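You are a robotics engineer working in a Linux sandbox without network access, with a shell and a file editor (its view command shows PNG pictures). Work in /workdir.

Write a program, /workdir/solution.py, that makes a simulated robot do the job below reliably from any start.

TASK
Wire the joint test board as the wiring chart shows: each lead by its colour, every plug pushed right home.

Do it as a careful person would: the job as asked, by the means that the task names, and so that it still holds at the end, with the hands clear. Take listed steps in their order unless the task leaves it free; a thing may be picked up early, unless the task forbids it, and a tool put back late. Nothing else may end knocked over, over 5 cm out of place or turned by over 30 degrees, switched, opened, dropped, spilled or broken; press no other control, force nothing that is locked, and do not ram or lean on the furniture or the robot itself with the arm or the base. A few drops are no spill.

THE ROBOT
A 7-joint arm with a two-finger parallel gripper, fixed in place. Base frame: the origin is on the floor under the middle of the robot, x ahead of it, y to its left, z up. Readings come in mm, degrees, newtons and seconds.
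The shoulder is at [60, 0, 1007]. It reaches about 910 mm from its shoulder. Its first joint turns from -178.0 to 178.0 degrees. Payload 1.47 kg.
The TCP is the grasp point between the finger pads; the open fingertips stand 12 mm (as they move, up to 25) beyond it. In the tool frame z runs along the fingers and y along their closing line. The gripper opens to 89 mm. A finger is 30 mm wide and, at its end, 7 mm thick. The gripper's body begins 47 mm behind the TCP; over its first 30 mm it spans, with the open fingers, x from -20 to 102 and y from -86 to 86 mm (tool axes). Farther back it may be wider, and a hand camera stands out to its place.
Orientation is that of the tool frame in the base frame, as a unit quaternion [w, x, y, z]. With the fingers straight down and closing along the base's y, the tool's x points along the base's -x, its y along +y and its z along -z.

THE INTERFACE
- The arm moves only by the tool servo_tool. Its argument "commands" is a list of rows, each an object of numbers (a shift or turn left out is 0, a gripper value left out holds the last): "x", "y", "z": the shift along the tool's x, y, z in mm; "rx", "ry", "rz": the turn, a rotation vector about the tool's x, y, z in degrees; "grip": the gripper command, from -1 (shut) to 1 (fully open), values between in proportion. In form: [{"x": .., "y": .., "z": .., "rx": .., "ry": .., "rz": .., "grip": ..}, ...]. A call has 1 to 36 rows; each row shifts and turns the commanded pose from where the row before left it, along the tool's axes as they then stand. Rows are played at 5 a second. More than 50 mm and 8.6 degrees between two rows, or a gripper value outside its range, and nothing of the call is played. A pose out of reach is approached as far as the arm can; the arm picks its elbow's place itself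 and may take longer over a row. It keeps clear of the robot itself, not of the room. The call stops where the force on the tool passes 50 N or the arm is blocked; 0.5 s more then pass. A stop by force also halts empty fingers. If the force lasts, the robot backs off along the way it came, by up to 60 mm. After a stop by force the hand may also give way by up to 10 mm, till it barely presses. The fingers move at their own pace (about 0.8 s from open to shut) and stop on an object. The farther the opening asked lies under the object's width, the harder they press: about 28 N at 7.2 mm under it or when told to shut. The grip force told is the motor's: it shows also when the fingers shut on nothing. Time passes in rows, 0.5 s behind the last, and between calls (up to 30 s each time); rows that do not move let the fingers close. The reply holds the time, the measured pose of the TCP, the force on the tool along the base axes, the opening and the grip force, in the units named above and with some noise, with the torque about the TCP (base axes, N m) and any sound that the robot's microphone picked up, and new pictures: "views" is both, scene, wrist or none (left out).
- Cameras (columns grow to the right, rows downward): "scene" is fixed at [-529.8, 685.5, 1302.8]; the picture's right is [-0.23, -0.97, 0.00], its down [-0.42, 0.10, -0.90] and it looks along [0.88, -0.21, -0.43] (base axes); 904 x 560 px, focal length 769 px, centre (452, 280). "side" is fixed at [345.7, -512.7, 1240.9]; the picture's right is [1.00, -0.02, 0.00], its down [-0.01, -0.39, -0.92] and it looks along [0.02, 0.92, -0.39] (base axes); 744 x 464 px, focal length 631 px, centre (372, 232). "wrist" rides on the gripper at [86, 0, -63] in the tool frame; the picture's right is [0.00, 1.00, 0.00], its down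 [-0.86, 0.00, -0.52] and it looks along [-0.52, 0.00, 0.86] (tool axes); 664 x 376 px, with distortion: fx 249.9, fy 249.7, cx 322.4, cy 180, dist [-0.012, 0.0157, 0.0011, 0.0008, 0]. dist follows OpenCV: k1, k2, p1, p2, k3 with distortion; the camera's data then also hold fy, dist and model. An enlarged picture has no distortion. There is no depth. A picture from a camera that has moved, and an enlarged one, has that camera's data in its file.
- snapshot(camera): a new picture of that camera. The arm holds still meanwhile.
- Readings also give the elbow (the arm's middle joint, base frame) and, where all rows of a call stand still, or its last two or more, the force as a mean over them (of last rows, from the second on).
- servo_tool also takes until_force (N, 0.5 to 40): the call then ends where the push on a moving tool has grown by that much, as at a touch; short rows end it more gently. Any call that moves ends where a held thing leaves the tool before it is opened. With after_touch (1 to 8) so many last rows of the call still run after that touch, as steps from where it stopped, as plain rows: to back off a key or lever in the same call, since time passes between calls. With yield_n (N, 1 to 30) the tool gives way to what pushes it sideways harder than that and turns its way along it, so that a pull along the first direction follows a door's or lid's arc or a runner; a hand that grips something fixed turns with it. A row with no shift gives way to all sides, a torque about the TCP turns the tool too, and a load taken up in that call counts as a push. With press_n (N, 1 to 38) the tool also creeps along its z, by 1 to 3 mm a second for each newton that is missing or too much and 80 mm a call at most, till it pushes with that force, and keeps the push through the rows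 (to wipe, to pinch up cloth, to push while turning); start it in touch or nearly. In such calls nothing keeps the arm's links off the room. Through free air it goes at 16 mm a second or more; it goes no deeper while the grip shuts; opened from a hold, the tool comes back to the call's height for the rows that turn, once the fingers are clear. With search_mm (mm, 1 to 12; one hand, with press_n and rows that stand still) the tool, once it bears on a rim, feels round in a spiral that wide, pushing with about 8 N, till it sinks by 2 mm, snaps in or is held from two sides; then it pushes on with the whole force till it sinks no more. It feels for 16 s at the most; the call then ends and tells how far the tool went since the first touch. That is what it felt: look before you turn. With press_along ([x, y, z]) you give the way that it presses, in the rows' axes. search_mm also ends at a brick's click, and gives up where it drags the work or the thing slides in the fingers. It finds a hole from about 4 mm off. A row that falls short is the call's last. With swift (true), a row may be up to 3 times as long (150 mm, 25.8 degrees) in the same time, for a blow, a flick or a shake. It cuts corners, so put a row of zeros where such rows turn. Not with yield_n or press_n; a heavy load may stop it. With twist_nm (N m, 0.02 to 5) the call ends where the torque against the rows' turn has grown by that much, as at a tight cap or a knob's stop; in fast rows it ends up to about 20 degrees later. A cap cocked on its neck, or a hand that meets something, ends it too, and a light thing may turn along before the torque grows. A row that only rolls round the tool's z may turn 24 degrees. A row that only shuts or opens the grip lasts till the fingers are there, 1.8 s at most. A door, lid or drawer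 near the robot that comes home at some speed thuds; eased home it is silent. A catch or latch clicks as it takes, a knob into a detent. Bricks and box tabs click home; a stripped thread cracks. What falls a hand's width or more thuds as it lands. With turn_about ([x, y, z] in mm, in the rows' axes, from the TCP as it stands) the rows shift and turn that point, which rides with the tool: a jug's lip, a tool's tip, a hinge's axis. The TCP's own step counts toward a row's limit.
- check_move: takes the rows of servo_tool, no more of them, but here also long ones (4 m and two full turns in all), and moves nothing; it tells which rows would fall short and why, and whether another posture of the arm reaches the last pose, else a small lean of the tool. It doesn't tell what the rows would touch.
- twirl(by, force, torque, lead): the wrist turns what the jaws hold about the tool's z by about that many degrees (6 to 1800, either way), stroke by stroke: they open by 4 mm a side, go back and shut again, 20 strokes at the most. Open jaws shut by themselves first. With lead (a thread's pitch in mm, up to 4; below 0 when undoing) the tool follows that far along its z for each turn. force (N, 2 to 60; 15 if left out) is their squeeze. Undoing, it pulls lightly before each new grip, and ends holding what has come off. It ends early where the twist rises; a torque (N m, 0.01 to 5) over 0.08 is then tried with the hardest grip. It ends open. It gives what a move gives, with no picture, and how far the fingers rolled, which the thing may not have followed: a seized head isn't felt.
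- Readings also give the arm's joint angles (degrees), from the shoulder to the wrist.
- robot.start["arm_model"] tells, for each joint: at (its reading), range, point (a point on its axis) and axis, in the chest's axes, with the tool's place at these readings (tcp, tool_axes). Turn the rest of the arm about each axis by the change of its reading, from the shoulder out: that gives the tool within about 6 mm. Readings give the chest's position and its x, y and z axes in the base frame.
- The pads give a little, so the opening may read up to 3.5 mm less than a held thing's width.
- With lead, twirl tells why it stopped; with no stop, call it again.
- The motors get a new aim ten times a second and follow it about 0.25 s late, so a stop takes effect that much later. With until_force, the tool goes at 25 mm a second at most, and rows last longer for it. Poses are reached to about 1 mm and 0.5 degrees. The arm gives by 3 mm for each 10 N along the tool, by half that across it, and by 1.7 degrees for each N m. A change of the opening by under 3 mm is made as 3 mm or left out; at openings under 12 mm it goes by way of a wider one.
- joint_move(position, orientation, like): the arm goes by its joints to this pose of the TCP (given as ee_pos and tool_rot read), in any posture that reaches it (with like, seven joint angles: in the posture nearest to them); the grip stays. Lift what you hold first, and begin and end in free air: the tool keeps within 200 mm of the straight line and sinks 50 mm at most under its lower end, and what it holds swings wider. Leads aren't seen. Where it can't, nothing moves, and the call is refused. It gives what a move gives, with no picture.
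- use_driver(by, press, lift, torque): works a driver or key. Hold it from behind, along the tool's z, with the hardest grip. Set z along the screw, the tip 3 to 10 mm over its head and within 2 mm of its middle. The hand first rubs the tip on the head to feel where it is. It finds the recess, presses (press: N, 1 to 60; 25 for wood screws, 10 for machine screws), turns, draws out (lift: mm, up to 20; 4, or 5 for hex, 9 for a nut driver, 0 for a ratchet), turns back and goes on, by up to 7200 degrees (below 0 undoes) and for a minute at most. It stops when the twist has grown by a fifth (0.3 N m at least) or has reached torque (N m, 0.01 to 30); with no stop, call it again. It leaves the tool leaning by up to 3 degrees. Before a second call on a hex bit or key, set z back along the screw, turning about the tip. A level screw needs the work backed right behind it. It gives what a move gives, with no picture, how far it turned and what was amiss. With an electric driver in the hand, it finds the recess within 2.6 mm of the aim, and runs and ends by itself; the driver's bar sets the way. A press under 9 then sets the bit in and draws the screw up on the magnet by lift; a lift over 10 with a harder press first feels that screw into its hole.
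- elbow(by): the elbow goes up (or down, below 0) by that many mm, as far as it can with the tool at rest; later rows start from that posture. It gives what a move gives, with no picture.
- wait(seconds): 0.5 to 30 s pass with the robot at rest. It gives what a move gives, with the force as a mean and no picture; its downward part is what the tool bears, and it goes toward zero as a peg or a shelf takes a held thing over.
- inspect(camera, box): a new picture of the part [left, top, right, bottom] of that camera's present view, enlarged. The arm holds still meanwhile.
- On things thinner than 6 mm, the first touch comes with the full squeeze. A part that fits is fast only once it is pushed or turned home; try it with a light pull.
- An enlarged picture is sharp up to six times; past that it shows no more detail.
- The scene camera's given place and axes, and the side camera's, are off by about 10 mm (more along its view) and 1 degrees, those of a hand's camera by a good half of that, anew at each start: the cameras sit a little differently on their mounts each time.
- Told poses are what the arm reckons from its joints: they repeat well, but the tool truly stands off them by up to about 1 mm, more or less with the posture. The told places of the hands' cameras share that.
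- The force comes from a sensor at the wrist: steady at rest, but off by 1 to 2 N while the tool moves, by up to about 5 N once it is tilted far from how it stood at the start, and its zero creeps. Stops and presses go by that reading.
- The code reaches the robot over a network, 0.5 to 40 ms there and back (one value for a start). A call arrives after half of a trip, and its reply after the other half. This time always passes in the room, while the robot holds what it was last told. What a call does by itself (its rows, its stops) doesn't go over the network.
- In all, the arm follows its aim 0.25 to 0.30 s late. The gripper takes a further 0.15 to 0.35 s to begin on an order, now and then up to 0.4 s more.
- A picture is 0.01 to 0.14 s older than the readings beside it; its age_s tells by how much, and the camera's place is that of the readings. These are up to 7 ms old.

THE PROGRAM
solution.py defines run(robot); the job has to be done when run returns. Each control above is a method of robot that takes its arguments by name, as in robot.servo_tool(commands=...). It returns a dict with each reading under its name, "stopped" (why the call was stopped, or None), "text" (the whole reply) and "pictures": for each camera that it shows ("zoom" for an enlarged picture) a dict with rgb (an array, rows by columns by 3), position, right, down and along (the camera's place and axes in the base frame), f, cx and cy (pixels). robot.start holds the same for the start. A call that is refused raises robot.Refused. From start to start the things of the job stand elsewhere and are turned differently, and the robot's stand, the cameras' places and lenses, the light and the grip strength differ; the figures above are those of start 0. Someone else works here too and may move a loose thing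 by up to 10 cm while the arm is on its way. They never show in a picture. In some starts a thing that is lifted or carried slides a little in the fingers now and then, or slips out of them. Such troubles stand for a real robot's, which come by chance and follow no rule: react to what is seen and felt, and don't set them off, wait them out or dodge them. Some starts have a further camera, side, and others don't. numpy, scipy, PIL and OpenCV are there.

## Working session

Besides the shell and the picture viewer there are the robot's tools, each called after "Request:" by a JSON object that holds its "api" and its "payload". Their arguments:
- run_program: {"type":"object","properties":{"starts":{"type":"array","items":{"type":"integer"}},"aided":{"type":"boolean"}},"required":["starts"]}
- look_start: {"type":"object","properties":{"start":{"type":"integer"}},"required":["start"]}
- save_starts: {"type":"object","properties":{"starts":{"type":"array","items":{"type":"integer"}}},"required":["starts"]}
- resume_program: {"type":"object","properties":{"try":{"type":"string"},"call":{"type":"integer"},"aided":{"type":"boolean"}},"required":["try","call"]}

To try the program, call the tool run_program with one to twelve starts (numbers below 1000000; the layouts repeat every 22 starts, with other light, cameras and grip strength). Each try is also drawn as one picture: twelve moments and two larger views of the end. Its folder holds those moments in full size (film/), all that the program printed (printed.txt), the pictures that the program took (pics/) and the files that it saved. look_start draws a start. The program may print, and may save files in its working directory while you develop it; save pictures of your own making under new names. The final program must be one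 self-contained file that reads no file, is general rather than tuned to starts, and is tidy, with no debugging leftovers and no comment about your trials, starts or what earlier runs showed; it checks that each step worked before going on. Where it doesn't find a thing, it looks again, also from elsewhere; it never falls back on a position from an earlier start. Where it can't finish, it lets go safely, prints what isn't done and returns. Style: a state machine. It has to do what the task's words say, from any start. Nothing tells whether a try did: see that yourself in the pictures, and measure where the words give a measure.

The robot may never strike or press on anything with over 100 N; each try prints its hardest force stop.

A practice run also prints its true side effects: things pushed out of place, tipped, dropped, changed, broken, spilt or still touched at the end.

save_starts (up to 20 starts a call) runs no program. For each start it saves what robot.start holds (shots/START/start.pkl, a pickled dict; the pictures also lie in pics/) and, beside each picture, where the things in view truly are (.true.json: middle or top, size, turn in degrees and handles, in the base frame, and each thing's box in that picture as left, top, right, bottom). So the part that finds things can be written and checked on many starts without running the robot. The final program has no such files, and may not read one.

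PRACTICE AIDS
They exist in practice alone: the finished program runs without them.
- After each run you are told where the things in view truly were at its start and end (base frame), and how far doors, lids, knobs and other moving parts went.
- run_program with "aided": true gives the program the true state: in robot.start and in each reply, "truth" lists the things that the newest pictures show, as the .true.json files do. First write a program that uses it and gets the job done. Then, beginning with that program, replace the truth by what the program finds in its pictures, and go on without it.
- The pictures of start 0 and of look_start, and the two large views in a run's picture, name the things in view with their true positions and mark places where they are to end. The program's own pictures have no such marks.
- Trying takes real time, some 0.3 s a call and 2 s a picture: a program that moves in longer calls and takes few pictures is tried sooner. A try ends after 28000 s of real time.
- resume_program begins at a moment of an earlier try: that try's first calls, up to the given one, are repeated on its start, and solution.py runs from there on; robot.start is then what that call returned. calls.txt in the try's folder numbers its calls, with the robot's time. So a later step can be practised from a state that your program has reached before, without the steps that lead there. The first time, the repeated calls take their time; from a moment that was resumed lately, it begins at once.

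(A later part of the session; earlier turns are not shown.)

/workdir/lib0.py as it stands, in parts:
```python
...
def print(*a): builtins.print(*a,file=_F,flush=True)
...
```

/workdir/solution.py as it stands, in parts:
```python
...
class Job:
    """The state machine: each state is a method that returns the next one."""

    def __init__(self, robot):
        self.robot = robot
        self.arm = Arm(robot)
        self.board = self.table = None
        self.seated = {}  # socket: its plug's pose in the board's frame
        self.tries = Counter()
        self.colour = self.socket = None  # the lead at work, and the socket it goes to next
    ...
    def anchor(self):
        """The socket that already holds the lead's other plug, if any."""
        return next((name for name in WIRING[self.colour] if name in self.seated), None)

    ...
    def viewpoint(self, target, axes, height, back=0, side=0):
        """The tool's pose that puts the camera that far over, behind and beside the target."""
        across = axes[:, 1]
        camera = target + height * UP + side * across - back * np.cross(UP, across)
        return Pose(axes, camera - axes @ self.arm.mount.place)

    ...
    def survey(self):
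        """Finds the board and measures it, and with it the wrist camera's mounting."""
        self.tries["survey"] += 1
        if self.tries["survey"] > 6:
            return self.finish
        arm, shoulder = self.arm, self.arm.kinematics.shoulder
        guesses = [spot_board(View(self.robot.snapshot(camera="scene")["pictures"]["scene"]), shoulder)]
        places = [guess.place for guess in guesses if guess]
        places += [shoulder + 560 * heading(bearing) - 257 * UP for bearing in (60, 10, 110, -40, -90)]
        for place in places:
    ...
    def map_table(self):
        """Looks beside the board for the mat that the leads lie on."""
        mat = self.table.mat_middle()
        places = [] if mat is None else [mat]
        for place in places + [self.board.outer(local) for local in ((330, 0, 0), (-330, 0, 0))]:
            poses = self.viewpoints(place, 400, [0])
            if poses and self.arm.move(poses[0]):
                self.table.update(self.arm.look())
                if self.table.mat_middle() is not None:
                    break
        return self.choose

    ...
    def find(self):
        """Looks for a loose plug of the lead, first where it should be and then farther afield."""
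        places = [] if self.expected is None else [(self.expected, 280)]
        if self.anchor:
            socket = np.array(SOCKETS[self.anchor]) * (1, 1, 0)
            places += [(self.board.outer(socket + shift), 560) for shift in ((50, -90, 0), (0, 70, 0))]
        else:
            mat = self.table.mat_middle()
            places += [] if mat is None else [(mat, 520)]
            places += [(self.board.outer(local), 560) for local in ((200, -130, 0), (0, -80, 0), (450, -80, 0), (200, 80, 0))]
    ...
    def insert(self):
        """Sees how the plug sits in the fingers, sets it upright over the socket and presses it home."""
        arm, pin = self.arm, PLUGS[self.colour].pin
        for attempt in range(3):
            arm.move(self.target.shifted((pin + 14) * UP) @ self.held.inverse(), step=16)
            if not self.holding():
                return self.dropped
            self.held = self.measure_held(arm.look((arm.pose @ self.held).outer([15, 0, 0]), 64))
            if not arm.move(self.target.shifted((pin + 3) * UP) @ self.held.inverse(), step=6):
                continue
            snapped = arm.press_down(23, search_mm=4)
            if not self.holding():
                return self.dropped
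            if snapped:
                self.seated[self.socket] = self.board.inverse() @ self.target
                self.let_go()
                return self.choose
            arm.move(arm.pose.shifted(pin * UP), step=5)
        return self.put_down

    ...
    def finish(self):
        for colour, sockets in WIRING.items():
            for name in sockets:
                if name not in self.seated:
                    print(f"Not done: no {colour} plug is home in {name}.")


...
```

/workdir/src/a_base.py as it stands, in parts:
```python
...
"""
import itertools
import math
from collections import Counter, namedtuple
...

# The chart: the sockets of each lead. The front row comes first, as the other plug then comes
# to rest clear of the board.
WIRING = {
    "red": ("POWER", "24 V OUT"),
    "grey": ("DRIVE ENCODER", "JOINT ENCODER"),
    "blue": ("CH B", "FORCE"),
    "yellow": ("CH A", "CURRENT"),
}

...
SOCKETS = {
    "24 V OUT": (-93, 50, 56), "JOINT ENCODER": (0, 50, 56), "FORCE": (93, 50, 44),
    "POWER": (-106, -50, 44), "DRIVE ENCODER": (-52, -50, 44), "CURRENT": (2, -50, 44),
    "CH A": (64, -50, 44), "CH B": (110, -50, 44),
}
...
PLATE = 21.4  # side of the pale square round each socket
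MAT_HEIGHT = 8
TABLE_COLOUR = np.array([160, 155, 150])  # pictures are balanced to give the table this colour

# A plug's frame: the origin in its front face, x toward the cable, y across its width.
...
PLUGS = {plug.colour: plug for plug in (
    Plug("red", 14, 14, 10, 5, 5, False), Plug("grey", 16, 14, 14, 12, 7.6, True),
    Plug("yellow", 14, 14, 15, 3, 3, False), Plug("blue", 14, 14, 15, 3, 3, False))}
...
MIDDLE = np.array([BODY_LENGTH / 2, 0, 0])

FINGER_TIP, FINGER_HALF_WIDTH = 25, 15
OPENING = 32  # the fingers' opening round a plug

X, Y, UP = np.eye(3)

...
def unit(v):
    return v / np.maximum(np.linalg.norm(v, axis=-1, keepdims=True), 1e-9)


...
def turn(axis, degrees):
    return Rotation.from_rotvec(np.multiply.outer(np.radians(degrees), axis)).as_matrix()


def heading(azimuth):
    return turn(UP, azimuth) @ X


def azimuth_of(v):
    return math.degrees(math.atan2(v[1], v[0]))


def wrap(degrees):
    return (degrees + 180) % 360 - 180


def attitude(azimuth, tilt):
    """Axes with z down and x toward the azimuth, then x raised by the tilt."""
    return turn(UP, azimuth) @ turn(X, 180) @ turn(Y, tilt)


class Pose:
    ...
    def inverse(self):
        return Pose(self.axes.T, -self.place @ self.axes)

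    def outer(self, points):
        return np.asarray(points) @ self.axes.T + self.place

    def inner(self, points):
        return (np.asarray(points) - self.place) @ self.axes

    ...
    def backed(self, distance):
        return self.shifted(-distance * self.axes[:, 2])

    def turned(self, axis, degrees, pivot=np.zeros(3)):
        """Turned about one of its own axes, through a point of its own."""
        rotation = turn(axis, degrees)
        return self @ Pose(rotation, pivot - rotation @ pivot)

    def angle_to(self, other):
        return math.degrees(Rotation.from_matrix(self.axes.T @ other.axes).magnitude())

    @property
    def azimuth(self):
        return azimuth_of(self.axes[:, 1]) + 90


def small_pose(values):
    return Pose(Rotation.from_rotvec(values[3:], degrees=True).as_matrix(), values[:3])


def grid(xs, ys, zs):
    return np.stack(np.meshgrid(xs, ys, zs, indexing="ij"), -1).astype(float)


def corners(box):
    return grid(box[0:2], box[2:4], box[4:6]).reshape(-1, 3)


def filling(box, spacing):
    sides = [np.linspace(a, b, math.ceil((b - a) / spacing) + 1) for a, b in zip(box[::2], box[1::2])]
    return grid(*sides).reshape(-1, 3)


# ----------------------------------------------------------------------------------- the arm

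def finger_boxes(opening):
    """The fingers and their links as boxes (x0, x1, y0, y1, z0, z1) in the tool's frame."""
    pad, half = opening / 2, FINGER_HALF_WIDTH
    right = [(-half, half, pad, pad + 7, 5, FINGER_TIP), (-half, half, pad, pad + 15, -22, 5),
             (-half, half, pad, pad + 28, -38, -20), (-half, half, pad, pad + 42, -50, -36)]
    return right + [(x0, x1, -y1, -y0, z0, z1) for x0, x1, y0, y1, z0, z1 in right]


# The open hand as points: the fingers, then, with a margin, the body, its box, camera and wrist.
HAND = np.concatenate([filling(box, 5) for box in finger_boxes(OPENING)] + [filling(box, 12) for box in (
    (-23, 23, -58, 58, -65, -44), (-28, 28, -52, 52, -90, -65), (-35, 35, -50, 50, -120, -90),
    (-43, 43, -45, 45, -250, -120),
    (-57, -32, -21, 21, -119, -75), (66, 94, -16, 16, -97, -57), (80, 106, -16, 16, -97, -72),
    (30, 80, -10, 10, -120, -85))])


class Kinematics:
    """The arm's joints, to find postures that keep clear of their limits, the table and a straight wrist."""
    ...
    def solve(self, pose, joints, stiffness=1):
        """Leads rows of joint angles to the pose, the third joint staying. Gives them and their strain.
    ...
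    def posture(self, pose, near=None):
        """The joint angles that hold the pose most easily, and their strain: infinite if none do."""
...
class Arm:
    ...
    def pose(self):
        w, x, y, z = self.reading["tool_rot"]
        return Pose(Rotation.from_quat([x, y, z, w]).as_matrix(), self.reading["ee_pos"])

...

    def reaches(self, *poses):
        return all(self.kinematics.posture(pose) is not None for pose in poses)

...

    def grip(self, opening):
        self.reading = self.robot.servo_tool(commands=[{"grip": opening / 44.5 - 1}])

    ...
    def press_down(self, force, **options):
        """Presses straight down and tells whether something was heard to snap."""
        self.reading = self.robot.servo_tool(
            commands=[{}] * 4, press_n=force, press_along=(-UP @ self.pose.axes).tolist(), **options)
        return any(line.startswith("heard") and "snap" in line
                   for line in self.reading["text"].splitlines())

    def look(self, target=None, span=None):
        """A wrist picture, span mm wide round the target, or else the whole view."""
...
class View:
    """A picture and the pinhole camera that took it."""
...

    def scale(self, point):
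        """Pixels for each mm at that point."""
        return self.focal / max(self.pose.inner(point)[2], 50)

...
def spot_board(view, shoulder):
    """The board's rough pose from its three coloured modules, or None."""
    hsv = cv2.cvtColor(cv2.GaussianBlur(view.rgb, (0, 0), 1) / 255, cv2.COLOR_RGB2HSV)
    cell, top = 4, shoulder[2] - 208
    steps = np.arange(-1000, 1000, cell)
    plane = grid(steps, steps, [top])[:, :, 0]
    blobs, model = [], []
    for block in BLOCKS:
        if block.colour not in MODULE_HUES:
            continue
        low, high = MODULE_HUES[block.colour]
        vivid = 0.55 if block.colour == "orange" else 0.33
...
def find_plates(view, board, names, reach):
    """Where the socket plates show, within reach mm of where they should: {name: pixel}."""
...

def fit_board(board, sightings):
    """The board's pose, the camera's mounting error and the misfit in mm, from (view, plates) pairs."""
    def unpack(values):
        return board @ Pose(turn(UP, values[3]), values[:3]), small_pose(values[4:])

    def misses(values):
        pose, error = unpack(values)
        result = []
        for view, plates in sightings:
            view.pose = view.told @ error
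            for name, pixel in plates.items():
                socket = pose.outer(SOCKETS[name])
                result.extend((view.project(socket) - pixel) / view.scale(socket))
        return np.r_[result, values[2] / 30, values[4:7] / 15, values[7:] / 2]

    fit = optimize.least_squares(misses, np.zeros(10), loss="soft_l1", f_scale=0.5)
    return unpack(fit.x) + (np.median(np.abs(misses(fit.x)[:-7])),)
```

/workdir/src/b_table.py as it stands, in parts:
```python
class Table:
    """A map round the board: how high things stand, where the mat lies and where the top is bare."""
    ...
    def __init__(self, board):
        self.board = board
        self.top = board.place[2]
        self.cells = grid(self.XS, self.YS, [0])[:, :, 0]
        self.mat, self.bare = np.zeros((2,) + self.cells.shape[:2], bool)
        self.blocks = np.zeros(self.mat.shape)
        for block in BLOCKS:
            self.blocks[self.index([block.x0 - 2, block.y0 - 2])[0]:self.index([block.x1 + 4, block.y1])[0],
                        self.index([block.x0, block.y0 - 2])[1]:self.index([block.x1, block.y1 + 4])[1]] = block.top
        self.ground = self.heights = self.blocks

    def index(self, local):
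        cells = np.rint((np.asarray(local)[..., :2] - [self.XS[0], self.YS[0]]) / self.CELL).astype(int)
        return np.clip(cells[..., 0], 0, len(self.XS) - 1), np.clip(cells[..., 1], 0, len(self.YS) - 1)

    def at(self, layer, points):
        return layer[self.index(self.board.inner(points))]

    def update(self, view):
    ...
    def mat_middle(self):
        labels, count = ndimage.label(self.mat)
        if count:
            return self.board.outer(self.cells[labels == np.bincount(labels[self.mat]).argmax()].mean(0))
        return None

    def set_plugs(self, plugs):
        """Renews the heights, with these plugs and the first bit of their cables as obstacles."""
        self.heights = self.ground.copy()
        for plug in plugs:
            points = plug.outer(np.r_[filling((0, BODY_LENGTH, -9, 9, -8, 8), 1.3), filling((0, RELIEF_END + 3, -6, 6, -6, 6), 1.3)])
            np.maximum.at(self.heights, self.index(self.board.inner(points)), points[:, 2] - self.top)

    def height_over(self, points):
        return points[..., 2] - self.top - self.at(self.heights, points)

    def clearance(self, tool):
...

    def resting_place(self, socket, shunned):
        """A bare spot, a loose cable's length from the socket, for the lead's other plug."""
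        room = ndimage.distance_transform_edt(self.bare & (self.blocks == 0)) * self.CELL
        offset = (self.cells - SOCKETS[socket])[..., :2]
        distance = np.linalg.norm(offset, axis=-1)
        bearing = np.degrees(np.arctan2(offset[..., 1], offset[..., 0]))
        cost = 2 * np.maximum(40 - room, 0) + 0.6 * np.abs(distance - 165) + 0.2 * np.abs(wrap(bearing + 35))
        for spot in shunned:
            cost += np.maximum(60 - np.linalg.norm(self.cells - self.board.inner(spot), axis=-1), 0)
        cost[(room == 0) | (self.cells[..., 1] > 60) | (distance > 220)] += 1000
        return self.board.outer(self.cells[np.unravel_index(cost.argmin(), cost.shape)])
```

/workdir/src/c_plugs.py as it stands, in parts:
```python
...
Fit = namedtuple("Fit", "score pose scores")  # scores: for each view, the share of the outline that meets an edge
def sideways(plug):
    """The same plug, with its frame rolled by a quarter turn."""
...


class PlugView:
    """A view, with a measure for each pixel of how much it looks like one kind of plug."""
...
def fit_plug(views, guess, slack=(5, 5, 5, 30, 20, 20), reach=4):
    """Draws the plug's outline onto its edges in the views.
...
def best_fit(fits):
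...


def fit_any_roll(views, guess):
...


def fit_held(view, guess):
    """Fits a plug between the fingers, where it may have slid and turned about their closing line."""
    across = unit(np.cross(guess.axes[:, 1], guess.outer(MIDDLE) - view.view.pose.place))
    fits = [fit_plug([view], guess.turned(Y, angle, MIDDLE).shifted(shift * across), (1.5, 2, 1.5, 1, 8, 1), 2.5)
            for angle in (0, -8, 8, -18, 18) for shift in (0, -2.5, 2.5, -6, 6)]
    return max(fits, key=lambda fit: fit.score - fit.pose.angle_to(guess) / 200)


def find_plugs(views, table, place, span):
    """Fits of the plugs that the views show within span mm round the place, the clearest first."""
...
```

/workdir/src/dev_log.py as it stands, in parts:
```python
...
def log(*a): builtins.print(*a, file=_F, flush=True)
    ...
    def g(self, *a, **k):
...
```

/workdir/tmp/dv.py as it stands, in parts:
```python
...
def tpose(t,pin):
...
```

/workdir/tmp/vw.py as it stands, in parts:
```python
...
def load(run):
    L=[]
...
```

View /workdir/start0/pics/000_scene.png

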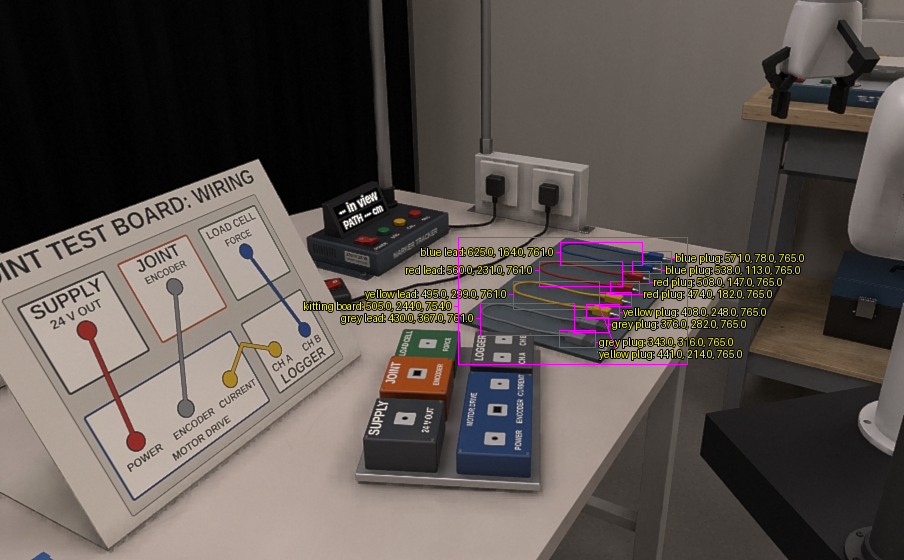

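```bash
cd /workdir && python3 - <<'E'
import re
p='src/a_base.py'; s=open(p).read()
s=s.replace('''# The chart: the sockets of each lead. The front row comes first, as the other plug then comes
# to rest clear of the board.
WIRING = {
    "red": ("POWER", "24 V OUT"),
    "grey": ("DRIVE ENCODER", "JOINT ENCODER"),
    "blue": ("CH B", "FORCE"),
    "yellow": ("CH A", "CURRENT"),
}''','''# The chart: the sockets of each lead. Wiring from left to right keeps the hand off the finished
# leads; with the front row first, a lead's other plug comes to rest clear of the board.
WIRING = {
    "red": ("POWER", "24 V OUT"),
    "grey": ("DRIVE ENCODER", "JOINT ENCODER"),
    "yellow": ("CURRENT", "CH A"),
    "blue": ("CH B", "FORCE"),
}''')
s=s.replace('''FINGER_TIP, FINGER_HALF_WIDTH = 25, 15
OPENING = 32  # the fingers' opening round a plug
''','''FINGER_TIP, FINGER_HALF_WIDTH = 25, 15
OPENING = 32  # the fingers' opening round a plug
MOST_STRAIN = 30  # postures that strain the arm more are not used
''')
a=s.index('    def reaches(self, *poses):'); b=s.index('    def grip(self, opening):')
s=s[:a]+'''    @property
    def joints(self):
        return np.array(self.reading["joint angles"])

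    def strain(self, *poses):
        return max(self.kinematics.posture(pose)[1] for pose in poses)

    def eased(self, pose):
        """That pose, with the fingers leant outward and drawn inward as far as the arm needs it."""
        bearing = self.kinematics.bearing(pose.place)
        for inward in range(0, 200, 40):
            leans = range(0, 49, 12)
            options = [Pose(turn(heading(bearing - 90), lean) @ pose.axes, pose.place - inward * heading(bearing))
                       for lean in leans]
            costs = [self.strain(option.shifted(15 * heading(bearing))) + lean / 4
                     for option, lean in zip(options, leans)]
            if min(costs) < MOST_STRAIN:
                return options[np.argmin(costs)]
        return pose

    def is_at(self, pose):
        return np.linalg.norm(pose.place - self.pose.place) < 4 and pose.angle_to(self.pose) < 3

    def rows(self, start, end, step, ease):
        """Rows along a straight line that never turn the wrist through its limit."""
        bearing = self.kinematics.bearing(start.place)
        sweep = wrap(self.kinematics.bearing(end.place) - bearing)
        spin = wrap(end.azimuth - start.azimuth)
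        if abs(spin) > 40:
            spin = sweep + wrap(end.azimuth - bearing - sweep) - wrap(start.azimuth - bearing)
        rest = Rotation.from_matrix(start.axes.T @ turn(UP, -spin) @ end.axes).as_rotvec()
        count = math.ceil(max(np.linalg.norm(end.place - start.place) / step,
                              (abs(spin) + math.degrees(np.linalg.norm(rest))) / 8.4, 1))
        rows, last = [], start
        for share in np.convolve(np.ones(count), np.ones(ease)).cumsum() / (count * ease):
            axes = turn(UP, share * spin) @ start.axes @ Rotation.from_rotvec(share * rest).as_matrix()
            pose = Pose(axes, start.place + share * (end.place - start.place))
            change = last.inverse() @ pose
            values = np.r_[change.place, Rotation.from_matrix(change.axes).as_rotvec(degrees=True)]
            rows.append(dict(zip(("x", "y", "z", "rx", "ry", "rz"), values.tolist())))
            last = pose
        return rows

    def move(self, *poses, step=30, ease=1, opening=None, **options):
        """Goes straight through the poses, gathering speed over ease rows. Tells whether it came to the last."""
        path = (self.pose,) + poses
        rows = [row for start, end in zip(path, poses) for row in self.rows(start, end, step, ease)]
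        if opening is not None:
            rows[0]["grip"] = opening / 44.5 - 1
        for first in range(0, len(rows), 36):
            self.reading = self.robot.servo_tool(commands=rows[first:first + 36], **options)
            if self.reading["stopped"]:
                break
        return self.is_at(poses[-1])

    def legs(self, goal, floor, then):
        """Stations (pose, joints) of a way to the goal that keeps the hand above the floor."""
        kinematics, first = self.kinematics, self.joints
        last = kinematics.posture(then or goal, first)[0]
        last, strain = kinematics.solve(goal, last[None])
        last, strain = (last[0], strain[0]) if strain[0] < np.inf else kinematics.posture(goal, first)
        if strain == np.inf:
            return []
        stations = []
        for share in np.linspace(0, 1, math.ceil(np.abs(last - first).max() / 55) + 1):
            joints = first + share * (last - first)
            axes = kinematics.pose(joints).axes
            place = self.pose.place + share * (goal.place - self.pose.place)
            lift = max(floor - place[2] - (HAND @ axes[2]).min(), 0)
            if share == 1 and lift < 20:
                stations.append((goal, last))
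            elif share > 0 or lift > 20:
                joints = kinematics.solve(Pose(axes, place + lift * UP), joints[None], 0.03)[0][0]
                stations.append((kinematics.pose(joints), joints))
        return stations

    def travel(self, goal, floor, then=None):
        """Goes by the joints, into a posture that also suits the pose after the goal. Tells whether it came there."""
        for pose, joints in self.legs(goal, floor, then):
            x, y, z, w = Rotation.from_matrix(pose.axes).as_quat().tolist()
            with contextlib.suppress(self.robot.Refused):
                self.reading = self.robot.joint_move(
                    position=pose.place.tolist(), orientation=[w, x, y, z], like=joints.tolist())
                if self.reading["stopped"]:
                    return False
        near = goal.angle_to(self.pose) < 30 and np.linalg.norm((goal.place - self.pose.place)[:2]) < 60
        return self.is_at(goal) or near and self.move(goal, step=25)

'''+s[b:]
s=s.replace('import itertools\n','import contextlib\nimport itertools\n')
open(p,'w').write(s)

p='src/b_table.py'; s=open(p).read()
a=s.index('    def resting_place')
s=s[:a]+'''    def resting_place(self, socket, shunned):
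        """A bare spot, a loose cable's length from the socket, for the lead's other plug."""
        from_board = ndimage.distance_transform_edt(self.blocks == 0) * self.CELL
        room = ndimage.distance_transform_edt(self.bare | (from_board < 25)) * self.CELL
        offset = (self.cells - SOCKETS[socket])[..., :2]
        distance = np.linalg.norm(offset, axis=-1)
        bearing = np.degrees(np.arctan2(offset[..., 1], offset[..., 0]))
        cost = (3 * np.maximum(28 - room, 0) + 0.3 * np.maximum(50 - room, 0) + 2 * np.maximum(52 - from_board, 0)
                + 0.6 * np.abs(distance - 165) + 0.2 * np.abs(wrap(bearing + 35)))
        for spot in shunned:
            cost += np.maximum(50 - np.linalg.norm(self.cells - self.board.inner(spot), axis=-1), 0)
        cost[(room == 0) | (from_board < 20) | (self.cells[..., 1] > 60) | (distance > 225)] += 1000
        return self.board.outer(self.cells[np.unravel_index(cost.argmin(), cost.shape)])
'''
open(p,'w').write(s)
E
cat > src/d_job.py <<'E'


# ----------------------------------------------------------------------------------- the job

LEAN = 28  # the fingers' best lean over a plug's cable: the hand then clears the board's other plugs
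ARCHES = 205  # how high the wired cables stand over the table
TAIL_DROP, TAIL_REACH = 310, 77  # how far below and ahead of the fingers a lifted lead's other plug hangs

Grasp = namedtuple("Grasp", "cost plug frame tool")  # the kind of plug as it is gripped, its pose and the tool's
Seat = namedtuple("Seat", "plug pose")  # the kind of plug as it was gripped, and its pose in the board's frame


def grasp_of(plug, lean, depth):
    """The tool in a plug's frame. The fingers end just behind its front face, depth mm past its underside."""
    c, s = math.cos(math.radians(lean)), math.sin(math.radians(lean))
    return Pose(turn(Y, -lean), [3 + FINGER_HALF_WIDTH * c + FINGER_TIP * s, 0,
                                 plug.height / 2 - 0.7 + depth - FINGER_TIP * c - FINGER_HALF_WIDTH * s])


class Job:
    """The state machine: each state is a method that returns the next one."""

    def __init__(self, robot):
        self.robot = robot
        self.arm = Arm(robot)
        self.board = self.table = None
        self.seated = {}  # socket: Seat
        self.tries = Counter()
        self.colour = self.socket = None  # the lead at work, and the socket that it goes to next
        self.expected = None  # where its loose plug should lie
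        self.spots = []  # resting places that have been tried for that plug
        self.misses = []  # grasps of it that came to nothing
        self.views, self.others = [], []  # the views of the plug found, and the poses of those beside it
        self.grasp = None
        self.plug = self.held = None  # the kind of plug in the fingers, and its pose in the tool's frame
        self.way = []  # the poses through which it was carried
        self.after_put_down = None

    def run(self):
        state = self.survey
        try:
            while state:
                state = state()
        except self.robot.Refused as refusal:
            print(f"The robot refused an order: {refusal}")
            self.let_go()
            self.finish()

    # Helpers

    @property
    def anchor(self):
        """The socket that already holds the lead's other plug, if any."""
        return next((name for name in WIRING[self.colour] if name in self.seated), None)

    def holding(self):
        return abs(self.arm.width - self.plug.width) < 2.5

    def mark_obstacles(self, loose=()):
        self.table.set_plugs([self.board @ seat.pose for seat in self.seated.values()] + list(loose))

    def travel(self, goal, then=None, height=ARCHES):
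        top = self.table.top if self.table else self.arm.kinematics.shoulder[2] - SHOULDER_OVER_TABLE
        return self.arm.travel(goal, top + height, then)

    def viewpoint(self, target, axes, height, back=0, side=0):
        """The tool's pose that puts the camera that far over, behind and beside the target."""
        across = axes[:, 1]
        camera = target + height * UP + side * across - back * np.cross(UP, across)
        return Pose(axes, camera - axes @ self.arm.mount.place)

    def look_down(self, target, height, sides, span=None):
        """Views of the target from places side by side above it."""
        bearing, options = self.arm.kinematics.bearing(target), []
        for swing, tilt in itertools.product((0, 25, -25, 55, -55), (20, 8, 34, 48)):
            back = height * math.tan(math.radians(tilt - 20))
            poses = [self.viewpoint(target, attitude(bearing + swing, tilt), height, back, side) for side in sides]
            options.append((self.arm.strain(*poses) + abs(tilt - 20) / 4 + abs(swing) / 10, poses))
            if options[-1][0] < 8:
                break
        poses = sorted(min(options, key=lambda option: option[0])[1],
                       key=lambda pose: np.linalg.norm(pose.place - self.arm.pose.place))
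        views = [self.arm.look(target, span) for pose in poses if self.travel(pose)]
        for view in views if self.table else ():
            self.table.update(view)
        return views

    def let_go(self):
        self.arm.grip(OPENING)
        self.held = None
        self.arm.move(self.arm.pose.backed(30).shifted(4 * UP), self.arm.pose.backed(80).shifted(25 * UP), step=18)

    def plan_insertion(self, plug, held):
        """The best way round for a plug, held so, to stand in its socket: (cost, the plug's pose) or None."""
        swings = range(-75, 76, 15) if not plug.keyed else (0,) if plug == PLUGS[plug.colour] else (-90, 90)
        socket, options = np.array(SOCKETS[self.socket]), []
        for swing in swings:
            target = self.board @ Pose(attitude(90 + swing, 90), socket)
            tool = target @ held.inverse()
            heights = self.table.height_over(tool.outer(HAND))
            room = heights[HAND[:, 2] < 0].min()
            cost = 0.08 * abs(swing) + max(15 - room, 0)
            if self.spots and not self.anchor:  # the hand is to stay off the lead's other plug
                apart = wrap(swing - 90 - azimuth_of(self.board.inner(self.spots[-1]) - socket))
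                cost += 0.3 * max(55 - abs(apart), 0)
            if heights[HAND[:, 2] >= 0].min() > 0 and room > -3:
                options.append((cost, target, tool))
        best = None
        for cost, target, tool in sorted(options, key=lambda option: option[0]):
            if best and cost > best[0]:
                break
            strain = self.arm.strain(tool, tool.shifted(60 * UP))
            if strain < MOST_STRAIN and not (best and cost + strain > best[0]):
                best = cost + strain, target
        return best

    def plan_grasp(self, pose, like=None):
        """The best Grasp of a plug that is free, within reach and lets it be plugged in, or None."""
        options, whole = [], PLUGS[self.colour]
        for face, roll in itertools.product(range(0, 360, 90), (0, -10, 10, -20, 20, -30, 30)):
            frame = pose.turned(X, face + roll)
            plug = sideways(whole) if face % 180 else whole
            if frame.axes[2, 2] > 0.3:
                continue
            for lean, depth in itertools.product((LEAN, 24, 20, 16, 11, 5, 34), (6, 4.5, 3, 1.5, 0, -1.5, -3)):
                tool = frame @ grasp_of(plug, lean, depth)
                cost = (0.4 * abs(roll) + 20 * abs(frame.axes[2, 1]) + 0.8 * abs(lean - LEAN) + 0.7 * (6 - depth)
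                        + 4 * max(-depth, 0) + 8 * (plug != whole) + (tool.angle_to(like) / 4 if like else 0)
                        + sum(12 for miss in self.misses if miss.tool.angle_to(tool) < 7))
                options.append((cost, plug, lean, depth, frame, tool))
        best, reached, insertions = None, set(), {}
        for cost, plug, lean, depth, frame, tool in sorted(options, key=lambda option: option[0]):
            if best and cost > best.cost - 3:
                break
            if (id(frame), lean) in reached or self.table.clearance(tool) < 0:
                continue
            reached.add((id(frame), lean))
            strain = self.arm.strain(tool, tool.backed(50))
            if strain < MOST_STRAIN and (plug, lean) not in insertions:
                insertions[plug, lean] = self.plan_insertion(plug, grasp_of(plug, lean, 1.5).inverse())
            if strain < MOST_STRAIN and insertions[plug, lean]:
                cost += (strain + insertions[plug, lean][0]) / 3
                if not (best and cost > best.cost):
                    best = Grasp(cost, plug, frame, tool)
        return best

    def is_loose(self, fit):
        """Whether a plug that was seen may be the lead's loose one."""
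        place = self.board.inner(fit.pose.place)
        misses = sum(np.linalg.norm(miss.frame.place - fit.pose.place) < 10 for miss in self.misses)
        return (misses < (3 if fit.score > 0.72 else 1)
                and all(np.linalg.norm(place - seat.pose.place) > 22 for seat in self.seated.values())
                and not (self.anchor and np.linalg.norm(place - SOCKETS[self.anchor]) > 370))

    def look_closer(self):
        """Plans the grasp anew with a view from here. Tells whether the plug is still there to be taken."""
        plug, frame = PLUGS[self.colour], self.grasp.frame
        guess = frame if self.grasp.plug == plug else frame.turned(X, 90)
        view = PlugView(self.arm.look(guess.outer(MIDDLE), 120), plug, self.board)
        fit = fit_any_roll(self.views + [view], guess)
        shifted = fit_nearby(view, fit.pose)
        if shifted.score > max(fit.scores[-1] + 0.15, 0.65):
            self.views, fit = [], shifted
        self.views.append(view)
        grasp = fit.scores[-1] > 0.45 and self.plan_grasp(fit.pose, self.grasp.tool)
        self.grasp = grasp or self.grasp
        return bool(grasp)

    def sight_socket(self, target):
        """From beside it, sees where the socket is. Gives the target set right, or None if the board is not there."""
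        arm, free = self.arm, [name for name in SOCKETS if name not in self.seated]
        for side in (45, -45):
            aside = target.shifted((self.plug.pin + 44) * UP + side * target.axes[:, 1]) @ self.held.inverse()
            if not (self.travel(aside, target @ self.held.inverse(), 105) and self.holding()):
                continue
            view = arm.look(target.place, 240)
            shifts = {name: view.on_level(pixel, self.board.outer(SOCKETS[name])[2]) - self.board.outer(SOCKETS[name])
                      for name, pixel in find_plates(view, self.board, free, 5).items()}
            if self.socket in shifts:
                return target.shifted(shifts[self.socket])
            if len(shifts) > 1 or shifts and side < 0:
                return target.shifted(np.median(list(shifts.values()), 0))
        return None

    def take_seated(self, name):
        """Takes hold of the plug in that socket. Tells whether there is one; None if it can't be reached."""
        seat = self.seated.pop(name)
        self.mark_obstacles()
        self.seated[name], self.plug = seat, seat.plug
        for lean in (LEAN, 34, 20, 40):
            grasp = grasp_of(seat.plug, lean, 3)
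            tool = self.board @ seat.pose @ grasp
            if self.table.clearance(tool) > -1 and self.arm.strain(tool, tool.backed(60)) < np.inf:
                self.arm.grip(OPENING)
                if not self.travel(tool.backed(60), tool):
                    return None
                if not self.arm.move(tool, step=6, until_force=10):
                    self.let_go()
                    return None
                self.arm.grip(0)
                self.held = grasp.inverse()
                return self.holding()
        return None

    # States

    def survey(self):
        """Finds the board and measures it, and with it the wrist camera's mounting."""
        self.tries["survey"] += 1
        if self.tries["survey"] > 6:
            return self.finish
        arm, shoulder = self.arm, self.arm.kinematics.shoulder
        guess = spot_board(View(self.robot.snapshot(camera="scene")["pictures"]["scene"]), shoulder)
        places = [pose.place for pose in (guess, self.board) if pose]
        places += [shoulder + 540 * heading(bearing) - SHOULDER_OVER_TABLE * UP for bearing in (60, 10, 110, -40)]
        arm.grip(0)
        for place in places:
            views = self.look_down(place, 400, [0], 750)
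            board = views and spot_board(views[0], shoulder)
            if board:
                break
        else:
            return self.survey
        middle = board.outer([0, 0, 45])
        bearing = arm.kinematics.bearing(middle)
        for swing, tilt, back, side in ((-35, 15, -20, -60), (-10, 45, 150, -50), (15, 38, 90, 110), (40, 22, 10, 40)):
            if self.travel(arm.eased(self.viewpoint(middle, attitude(bearing + swing, tilt), 290, back, side))):
                views.append(arm.look(middle, 420))
        free = [name for name in SOCKETS if name not in self.seated]
        for reach in (13, 5, 2):
            sightings = [(view, find_plates(view, board, free, reach)) for view in views[1:]]
            if sum(len(plates) for _, plates in sightings) < 5:
                return self.choose if self.board else self.survey
            board, error, misfit = fit_board(board, sightings, arm.mount_error if self.board else None)
        if misfit > 0.6:
            return self.survey
        arm.mount_error, arm.gain, self.board, self.table = error, views[0].gain, board, Table(board)
        views[0].pose = views[0].told @ error
        self.table.update(views[0])
        return self.map_table

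    def map_table(self):
        """Looks beside the board for the mat that the leads lie on."""
        for local in ((280, -60, 0), (-300, -60, 0)):
            self.look_down(self.board.outer(local), 400, [0])
            if self.table.mat_middle() is not None:
                break
        return self.choose

    def choose(self):
        """Takes up the next socket that lacks its plug."""
        for colour, sockets in WIRING.items():
            free = [name for name in sockets if name not in self.seated]
            if free and self.tries[colour] < 12:
                if colour != self.colour:
                    self.expected, self.spots, self.misses = None, [], []
                self.colour, self.socket = colour, free[0]
                self.tries[colour] += 1
                return self.find
        return self.check

    def find(self):
        """Looks for a loose plug of the lead, first where it should be and then farther afield."""
        places = [] if self.expected is None else [(self.expected, 320)]
        if self.anchor:
            socket = np.array(SOCKETS[self.anchor]) * (1, 1, 0)
            places += [(self.board.outer(socket + shift), 540) for shift in ((90, -90, 0), (-110, -90, 0), (0, 90, 0))]
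        else:
            mat = self.table.mat_middle()
            places += [] if mat is None else [(mat - 40 * self.board.axes[:, 1], 520)]
            places += [(self.board.outer(local), 540)
                       for local in ((220, -110, 0), (0, -90, 0), (480, -60, 0), (260, 90, 0), (0, 90, 0))]
        for place, span in places:
            plug = PLUGS[self.colour]
            self.views = [PlugView(view, plug, self.board) for view in self.look_down(place, 320, (-110, 110), span)]
            fits = find_plugs(self.views, self.table, place, span) if len(self.views) == 2 else []
            fits, options = [fit for fit in fits if self.is_loose(fit)], []
            for fit in fits:
                others = [other.pose for other in fits if other is not fit and other.score > 0.7]
                self.mark_obstacles(others)
                grasp = self.plan_grasp(fit.pose)
                if grasp:
                    doubt = 150 * max(0.8 - fit.score, 0)
                    options.append((grasp.cost + doubt + self.board.inner(fit.pose.place)[0] / 25, grasp, others))
            if options:
                _, self.grasp, self.others = min(options, key=lambda option: option[0])
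                self.expected = self.grasp.frame.place
                return self.pick
            if self.anchor and any(fit.score > 0.75 for fit in fits):
                break
        if self.anchor:
            return self.unplug
        self.tries[self.colour] += 3
        self.expected, self.misses = None, []
        return self.choose

    def pick(self):
        """Comes close, makes sure of how the plug lies now and takes it."""
        arm = self.arm
        self.mark_obstacles(self.others)
        arm.grip(OPENING)
        ready = self.travel(self.grasp.tool.backed(50), self.grasp.tool) and self.look_closer()
        for _ in range(3):
            before = self.grasp.tool
            if ready and before.angle_to(arm.pose) > 15:
                ready = arm.move(arm.pose.shifted(20 * UP)) and self.travel(before.backed(50), before, 30)
            ready = ready and arm.move(before.backed(18), step=12) and self.look_closer()
            if not ready or np.linalg.norm(before.place - self.grasp.tool.place) < 7:
                break
        else:
            ready = False
        if ready and arm.move(self.grasp.tool.backed(14), self.grasp.tool, step=5, until_force=10):
            arm.grip(0)
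            self.plug, frame = self.grasp.plug, self.grasp.frame
            if abs(arm.width - self.plug.height) < abs(arm.width - self.plug.width):
                self.plug = sideways(self.plug)
            if abs(arm.width - self.plug.width) < 1:
                self.held = arm.pose.inverse() @ frame
                self.held.place[1] = 0
                self.way = [arm.pose]
                return self.carry if self.anchor else self.lay_tail
        self.misses.append(self.grasp)
        self.let_go()
        return self.choose

    def lay_tail(self):
        """Lifts the lead by its first plug till the other one hangs free, and lays that down near the socket."""
        arm, table, start = self.arm, self.table, self.arm.pose
        spot = table.resting_place(self.socket, self.spots)
        self.spots.append(spot)
        height = TAIL_DROP + 60
        toward = unit((self.board.outer(SOCKETS[self.socket]) - spot) * (1, 1, 0))
        azimuth = self.board.azimuth + np.clip(wrap(azimuth_of(-toward) - self.board.azimuth), -30, 15)
        over = Pose(attitude(azimuth, 0), spot - TAIL_REACH * heading(azimuth) + height * UP)
        high = Pose(attitude(start.azimuth, 0), np.r_[start.place[:2], table.top + height] + 30 * self.board.axes[:, 1])
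        low = Pose(attitude(azimuth, 15), spot + 125 * toward + 190 * UP)
        stages = [([start.shifted(30 * UP), arm.eased(high)], dict(step=5, until_force=15)),
                  ([arm.eased(over)], dict(step=30, ease=6)),
                  ([arm.eased(over.shifted(-85 * UP)), arm.eased(low)], dict(step=14, ease=5))]
        for poses, options in stages:
            arm.move(*poses, **options)
            if not self.holding():
                return self.dropped
            if arm.reading["stopped"]:
                self.misses.append(self.grasp)
                return self.put_down
            self.way += poses
        self.expected, self.misses = spot, []
        return self.carry

    def carry(self):
        """Brings the plug over its socket, after a look at where that is."""
        arm = self.arm
        if len(self.way) == 1:
            self.way.append(arm.pose.shifted(35 * UP))
            arm.move(self.way[-1], step=10)
        self.mark_obstacles()
        plan = self.plan_insertion(self.plug, self.held)
        self.target = plan and self.sight_socket(plan[1])
        if not self.holding():
            return self.dropped
        if plan and not self.target:
            self.after_put_down = self.survey
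        return self.insert if self.target else self.put_down

    def insert(self):
        """Sees how the plug sits in the fingers, sets it upright over the socket and presses it home."""
        arm, pin = self.arm, self.plug.pin

        def over(height):
            return self.target.shifted((pin + height) * UP) @ self.held.inverse()

        arm.move(over(44), over(14), step=16)
        for _ in range(4):
            if not self.holding():
                return self.dropped
            guess = arm.pose @ self.held
            fit = fit_held(PlugView(arm.look(guess.outer(MIDDLE), 64), self.plug, self.board, held=True), guess)
            if fit.score > 0.5:
                self.held = arm.pose.inverse() @ fit.pose
            if self.table.clearance(over(-pin)) < -4:
                break
            if fit.pose.angle_to(guess) > 12:
                arm.move(over(14), step=8)
            elif arm.move(over(3), step=6):
                snapped = arm.press_down(23, search_mm=4)
                if not snapped and self.holding() and arm.pose.place[2] < over(-3).place[2]:
                    snapped = arm.press_down(30)
                if snapped:
                    self.seated[self.socket] = Seat(self.plug, self.board.inverse() @ self.target)
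                    self.misses = []
                    self.let_go()
                    return self.choose
                arm.move(arm.pose.shifted(pin * UP), over(14), step=5)
        if not self.holding():
            return self.dropped
        arm.move(arm.pose.shifted(30 * UP), step=15)
        self.misses.append(self.grasp)
        return self.put_down

    def put_down(self):
        """Takes the plug back the way that it came, and lays it down."""
        arm, (first, *way) = self.arm, self.way
        if way and self.travel(way[-1], height=105):
            arm.move(*way[::-1], step=25, ease=3)
        if self.holding():
            arm.move(first.shifted(2 * UP), step=5, until_force=6)
        self.expected = first.place * (1, 1, 0) + self.table.top * UP
        self.let_go()
        state, self.after_put_down = self.after_put_down, None
        return state or self.choose

    def dropped(self):
        """The plug has slipped out of the fingers: it is to be looked for under them."""
        self.expected, self.misses = self.arm.pose.place * (1, 1, 0) + self.table.top * UP, []
        self.let_go()
        return self.choose

    def unplug(self):
        """The lead's loose plug can't be had where it lies: draws the other one again, to lay it down anew."""
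        arm, name = self.arm, self.anchor
        self.misses = []
        taken = self.take_seated(name)
        if taken is None:
            return self.choose
        del self.seated[name]
        self.socket = name
        arm.move(arm.pose.shifted(40 * UP), step=4)
        if not self.holding():
            return self.dropped
        rest = self.table.resting_place(name, self.spots)
        frame = Pose(attitude(self.board.azimuth, 0), rest + (MAT_HEIGHT + self.plug.height / 2) * UP)
        self.grasp = Grasp(0, self.plug, frame, frame @ self.held.inverse())
        self.way = [self.grasp.tool, self.grasp.tool.shifted(120 * UP)]
        self.travel(arm.eased(Pose(attitude(arm.pose.azimuth, 10), arm.pose.place + 50 * UP)), height=105)
        return self.lay_tail

    def check(self):
        """Looks at the finished board, and presses again each plug that isn't seen to be home."""
        self.tries["check"] += 1
        if self.tries["check"] > 3 or not self.seated:
            return self.finish
        views = self.look_down(self.board.outer([0, -20, 60]), 290, (-130, 130), 400)
        for name, seat in list(self.seated.items()):
            if self.tries[name] or looks_home(views, seat, self.board):
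                continue
            self.tries[name] += 1
            taken = self.take_seated(name)
            if taken:
                self.arm.press_down(23)
            if taken is not None:
                self.let_go()
            if taken is False:
                del self.seated[name]
                self.colour, self.tries[name] = None, 0
            return self.choose
        return self.finish

    def finish(self):
        """Takes the hand clear and tells what isn't done."""
        if self.table and self.arm.pose.place[2] < self.table.top + ARCHES:
            self.travel(self.arm.eased(self.arm.pose.shifted(150 * UP)))
        for colour, sockets in WIRING.items():
            for name in sockets:
                if name not in self.seated:
                    print(f"Not done: no {colour} plug is home in {name}.")


def run(robot):
    Job(robot).run()
E
python3 - <<'E'
p='/workdir/src/a_base.py'; s=open(p).read()
s=s.replace('''MAT_HEIGHT = 8
''','''MAT_HEIGHT = 8
SHOULDER_OVER_TABLE = 257  # roughly, till the board has been measured
''')
s=s.replace("cell, top = 4, shoulder[2] - 208","cell, top = 4, shoulder[2] - SHOULDER_OVER_TABLE + 49")
s=s.replace('''    def scale(self, point):''','''    def on_level(self, pixel, height):
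        """The point at that height that shows at the pixel."""
        ray = self.pose.axes @ np.r_[pixel + 0.5 - self.centre, self.focal]
        return self.pose.place + ray * (height - self.pose.place[2]) / ray[2]

    def scale(self, point):''')
s=s.replace('''def fit_board(board, sightings):
    """The board's pose, the camera's mounting error and the misfit in mm, from (view, plates) pairs."""
    def unpack(values):
        return board @ Pose(turn(UP, values[3]), values[:3]), small_pose(values[4:])
''','''def fit_board(board, sightings, mount_error=None):
    """The board's pose, the camera's mounting error (unless known) and the misfit in mm, from (view, plates) pairs."""
    def unpack(values):
        return board @ Pose(turn(UP, values[3]), values[:3]), mount_error or small_pose(values[4:])
''')
open(p,'w').write(s)
p='/workdir/src/c_plugs.py'; s=open(p).read()
s=s.replace('''def fit_held(view, guess):''','''def fit_nearby(view, guess):
    """Fits a plug that may have been nudged since the guess was made."""
    shifts = [np.zeros(3)] + [distance * heading(azimuth) for distance in (5, 11) for azimuth in range(0, 360, 60)]
    return best_fit(fit_plug([view], guess.shifted(shift), (3, 3, 3, 15, 10, 15)) for shift in shifts)


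def looks_home(views, seat, board):
    """Whether the views show a plug right down in its socket."""
    views, home = [PlugView(view, seat.plug._replace(keyed=False), board) for view in views], board @ seat.pose
    if not views:
        return False
    fit = best_fit(fit_plug(views, home.shifted(rise * UP), (3, 1.5, 1.5, 10, 3, 3), 3) for rise in (0, 5))
    return fit.score > 0.45 and fit.pose.place[2] < home.place[2] + 2.5


def fit_held(view, guess):''')
open(p,'w').write(s)
E
```

```text
(no output)
```

```bash
cd /workdir && python3 - <<'E'
p='src/d_job.py'; s=open(p).read()
s=s.replace("azimuth = self.board.azimuth + np.clip(wrap(azimuth_of(-toward) - self.board.azimuth), -30, 15)","azimuth = table.yaw + np.clip(wrap(azimuth_of(-toward) - table.yaw), -30, 15)")
s=s.replace("attitude(self.board.azimuth, 0)","attitude(self.table.yaw, 0)")
s=s.replace("""        self.way = []  # the poses through which it was carried
""","""        self.way = []  # the poses through which it was carried
        self.target = None  # its pose when it is home
""")
open(p,'w').write(s)
p='src/b_table.py'; s=open(p).read()
s=s.replace("        self.top = board.place[2]\n","        self.top, self.yaw = board.place[2], azimuth_of(board.axes[:, 0])\n")
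open(p,'w').write(s)
E
cat > tmp/fake.py <<'E'
from dv import *
import glob,json
class Refused(Exception): pass
class Fake:
    Refused=Refused
    def __init__(s,n):
        s.start=pickle.load(open(f'/workdir/shots/{n}/start.pkl','rb')); s.k=Kinematics(s.start)
        s.j=np.array(s.start['joint angles'],float); s.w=88.8; s.t=0; s.inhand=0; s.log=[]; s.p=s.k.pose(s.j); s.notes=[]
    def reply(s,text=''):
        x,y,z,w=Rotation.from_matrix(s.p.axes).as_quat()
        return {'ee_pos':s.p.place.tolist(),'tool_rot':[w,x,y,z],'joint angles':s.j.tolist(),'width':s.w,'stopped':None,'text':text,'time_s':s.t}
    def servo_tool(s,commands,**o):
        assert len(commands)<=36
        p=s.p; worst=0; jump=0
        for r in commands:
            v=np.array([r.get(k,0) for k in ('x','y','z','rx','ry','rz')]); assert np.linalg.norm(v[:3])<=50 and np.linalg.norm(v[3:])<=8.6,v
            p=p@small_pose(v); j,st=s.k.solve(p,s.j[None]); jump=max(jump,np.abs(j[0]-s.j).max()); s.j=j[0]; worst=max(worst,st[0]); s.t+=0.2
            if 'grip' in r: s.w=max((r['grip']+1)*44.5,s.inhand)
        s.p=p if st[0]<np.inf else s.k.pose(s.j); s.t+=0.5
        if worst>60 or jump>25: s.notes.append('%s servo strain %.0f jump %.0f J%s'%(s.state,worst,jump,s.j.round()))
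        return s.reply('heard: snap' if 'press_n' in o else '')
    def joint_move(s,position,orientation,like):
        w,x,y,z=orientation; p=Pose(Rotation.from_quat([x,y,z,w]).as_matrix(),position)
        j,st=s.k.solve(p,np.array([like])); d=np.abs(j[0]-s.j).max()
        if st[0]==np.inf or d>80: s.notes.append('%s leg strain %.0f d %.0f J%s'%(s.state,st[0],d,j[0].round()))
        s.j=j[0]; s.p=p; s.t+=1.5; s.legs=getattr(s,'legs',0)+1
        return s.reply()
    def snapshot(s,camera): return s.start
def truths(n):
    T=[]
    for f in glob.glob(f'/workdir/shots/{n}/pics/*.true.json'):
        d=json.load(open(f)); T+=(d if isinstance(d,list) else d.get('things',[]))
    return T
def trial(n,verbose=False):
    R=Fake(n); job=Job(R); arm=job.arm; T=truths(n)
    b=spot_board(View(R.start['pictures']['scene']),arm.kinematics.shoulder)
    if b is None: print(n,'no board'); return
    mat=[t for t in T if t['name']=='kitting board'][0]; M=Pose(turn(UP,mat['yaw']),mat['centre'])
    P={c:[t for t in T if t['name']==c+' plug'] for c in PLUGS}
    edge=min(np.dot(t['centre'],heading(45)) for c in P for t in P[c])-50
    Arm.look=lambda self,*a:R.log.append(('look',R.state))
    def survey():
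        job.look_down(b.place,400,[0]); middle=b.outer([0,0,45]); bearing=arm.kinematics.bearing(middle)
        for swing, tilt, back, side in ((-35, 15, -20, -60), (-10, 45, 150, -50), (15, 38, 90, 110), (40, 22, 10, 40)):
            if not job.travel(arm.eased(job.viewpoint(middle, attitude(bearing + swing, tilt), 290, back, side))): R.notes.append('survey view missed')
        job.board=b; job.table=t=Table(b); pts=b.outer(t.cells); l=M.inner(pts)
        t.mat=(np.abs(l[...,0])<190)&(np.abs(l[...,1])<115); t.bare=(pts@heading(45)>edge)&(t.blocks==0); t.ground=np.maximum(t.blocks,t.mat*8); t.update=lambda v:None
        return job.map_table
    job.survey=survey
    def fp(views,table,place,span):
        if job.anchor:
            az=azimuth_of(b.outer(SOCKETS[job.anchor])-job.spots[-1]); lean=int(os.environ.get('LEAN',20))
            p=Pose(attitude(az,lean),job.spots[-1]+UP*(table.at(table.ground,job.spots[-1])+5+10*math.sin(math.radians(lean)))); return [Fit(.9,p,[.9,.9])]
        return [Fit(.9,tpose(t,PLUGS[job.colour].pin).shifted(UP*(b.place[2]-750)),[.9,.9]) for t in P[job.colour][:2]]
    G=globals(); G['find_plugs']=fp; G['PlugView']=lambda *a,**k:None; G['looks_home']=lambda *a:True
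    G['fit_held']=lambda v,g:Fit(.9,g,[.9]); 
    def lc(): R.inhand=job.grasp.plug.width; return True
    job.look_closer=lc
    def ss(target):
        aside = target.shifted((job.plug.pin + 44) * UP + 45 * target.axes[:, 1]) @ job.held.inverse()
        return target if job.travel(aside, target @ job.held.inverse(), 105) else None
    job.sight_socket=ss
    st=job.survey; out=[]; t0=time.time()
    while st:
        R.state=st.__name__; nx=st()
        if R.state=='find' and nx==job.pick: g=job.grasp; out.append('%s g%.0f th%.0f'%(job.colour[0],g.cost,np.degrees(np.arcsin(-(g.tool.inverse()@g.frame).axes[2,0]))))
        if R.state=='lay_tail': out[-1]+=' spot%s'%b.inner(job.spots[-1])[:2].round().astype(int)
        if R.state=='carry' and job.target: out[-1]+=' sw%.0f J6=%.0f'%(wrap(job.target.azimuth-job.table.yaw-90),R.j[5])
        if R.state in('put_down','unplug','dropped'): out.append(R.state.upper())
        st=nx
    print(n,'yaw %.0f r %.0f t %.0f legs %d cpu %.0f'%(job.table.yaw,np.hypot(*b.place[:2]),R.t,R.legs,time.time()-t0),' | '.join(out) if verbose else '')
    for x in R.notes[:6]: print('    ',x)
for n in sys.argv[2:]: trial(int(n),sys.argv[1]=='v')
E
cd tmp && timeout 550 python3 fake.py v 0 2 12 21 2>&1 | cut -c1-420
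```

```text
Traceback (most recent call last):
  File "/workdir/tmp/fake.py", line 73, in <module>
    for n in sys.argv[2:]: trial(int(n),sys.argv[1]=='v')
                           ~~~~~^^^^^^^^^^^^^^^^^^^^^^^^^
  File "/workdir/tmp/fake.py", line 65, in trial
    R.state=st.__name__; nx=st()
                            ~~^^
  File "<string>", line 1039, in find
  File "<string>", line 576, in __init__
AttributeError: 'NoneType' object has no attribute 'rgb'
```

```bash
cd /workdir/tmp && sed -i 's/G=globals();/import dv; G=vars(dv);/' fake.py && timeout 550 python3 fake.py v 0 2 12 21 2>&1 | cut -c1-480
```

```text
0 yaw -29 r 540 t 343 legs 96 cpu 8 r g5 th28 spot[-250   30] sw-15 J6=48 | r g1 th28 sw45 J6=35 | g g6 th28 spot[-202   18] sw0 J6=28 | g g8 th24 sw0 J6=33 | y g6 th28 spot[194 -70] sw-15 J6=39 | y g1 th28 sw45 J6=52 | b g5 th28 spot[ 262 -114] sw-15 J6=33 | b g2 th28 sw60 J6=63
     survey leg strain inf d 37 J[ 82. -35.   0. 163.  84.  -2. -80.]
     insert servo strain inf jump 4 J[ 100.  -19.    0.  163. -101.   47.  139.]
     insert servo strain inf jump 6 J[  96.  -34.  -25.  173. -125.   41.  134.]
     find leg strain inf d 28 J[  95.  -53.  -25.  172. -106.   39.  106.]
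2 yaw -49 r 653 t 351 legs 98 cpu 8 r g11 th20 spot[-270  -58] sw-0 J6=51 | r g6 th34 sw-30 J6=59 | g g7 th24 spot[-216  -54] sw-0 J6=44 | g g7 th24 sw-0 J6=33 | y g8 th24 spot[194 -22] sw-0 J6=42 | y g0 th28 sw-15 J6=44 | b g22 th11 spot[272 -16] sw-15 J6=76 | b g2 th28 sw60 J6=49
     pick leg strain inf d 51 J[ 28.  51.   0.  37.  -7. 107. -19.]
     pick servo strain inf jump 7 J[ 28.  55.   0.  54.  -6.  90. -17.]
     lay_tail servo strain inf jump 9 J[ 90.  32.   0.  71.  -0.  29. 169.]
     pick leg strain inf d 52 J[ 44.  49.   0.  41.  -1. 111.  -2.]
     pick servo strain inf jump 6 J[44. 52.  0. 60. -1. 92. -2.]
     lay_tail servo strain inf jump 59 J[ 87.  85.   0.  -1.  -0.  98. 166.]
12 yaw -72 r 598 t 360 legs 101 cpu 7 r g4 th28 spot[-196 -188] sw30 J6=46 | r g5 th34 sw15 J6=47 | g g4 th28 spot[-162 -172] sw0 J6=73 | g g1 th28 sw0 J6=63 | y g4 th28 spot[-126 -154] sw15 J6=59 | y g0 th28 sw0 J6=70 | b g4 th28 spot[248  40] sw0 J6=70 | b g3 th28 sw75 J6=39
     pick leg strain inf d 51 J[ 98.  52.   0.  41.  13.  79. 112.]
     pick servo strain inf jump 5 J[ 98.  57.   0.  55.  14.  63. 108.]
21 yaw -61 r 699 t 334 legs 89 cpu 7 r g4 th28 spot[  22 -154] sw-15 J6=74 | r g3 th28 sw15 J6=34 | g g4 th28 spot[  76 -154] sw0 J6=55 | g g1 th28 sw0 J6=46 | y g4 th28 spot[ -92 -186] sw30 J6=27 | y g0 th28 sw0 J6=51 | b g4 th28 spot[272 -82] sw0 J6=49 | b g2 th28 sw60 J6=30
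     lay_tail servo strain inf jump 10 J[ 88.  16.   0.  80.   0.  60. 173.]
     lay_tail servo strain inf jump 2 J[ 86.  42.   0.  64.  -1.  65. 173.]
     insert servo strain inf jump 1 J[110.  64.   0.  47. -62.  85. 111.]
     find leg strain inf d 7 J[111.  59.   0.  44. -61.  89. 104.]
     lay_tail servo strain inf jump 10 J[ 85.  17.   0.  73.   0.  77. 173.]
     lay_tail servo strain inf jump 3 J[ 84.  30.   0.  82.  -2.  58. 173.]
```

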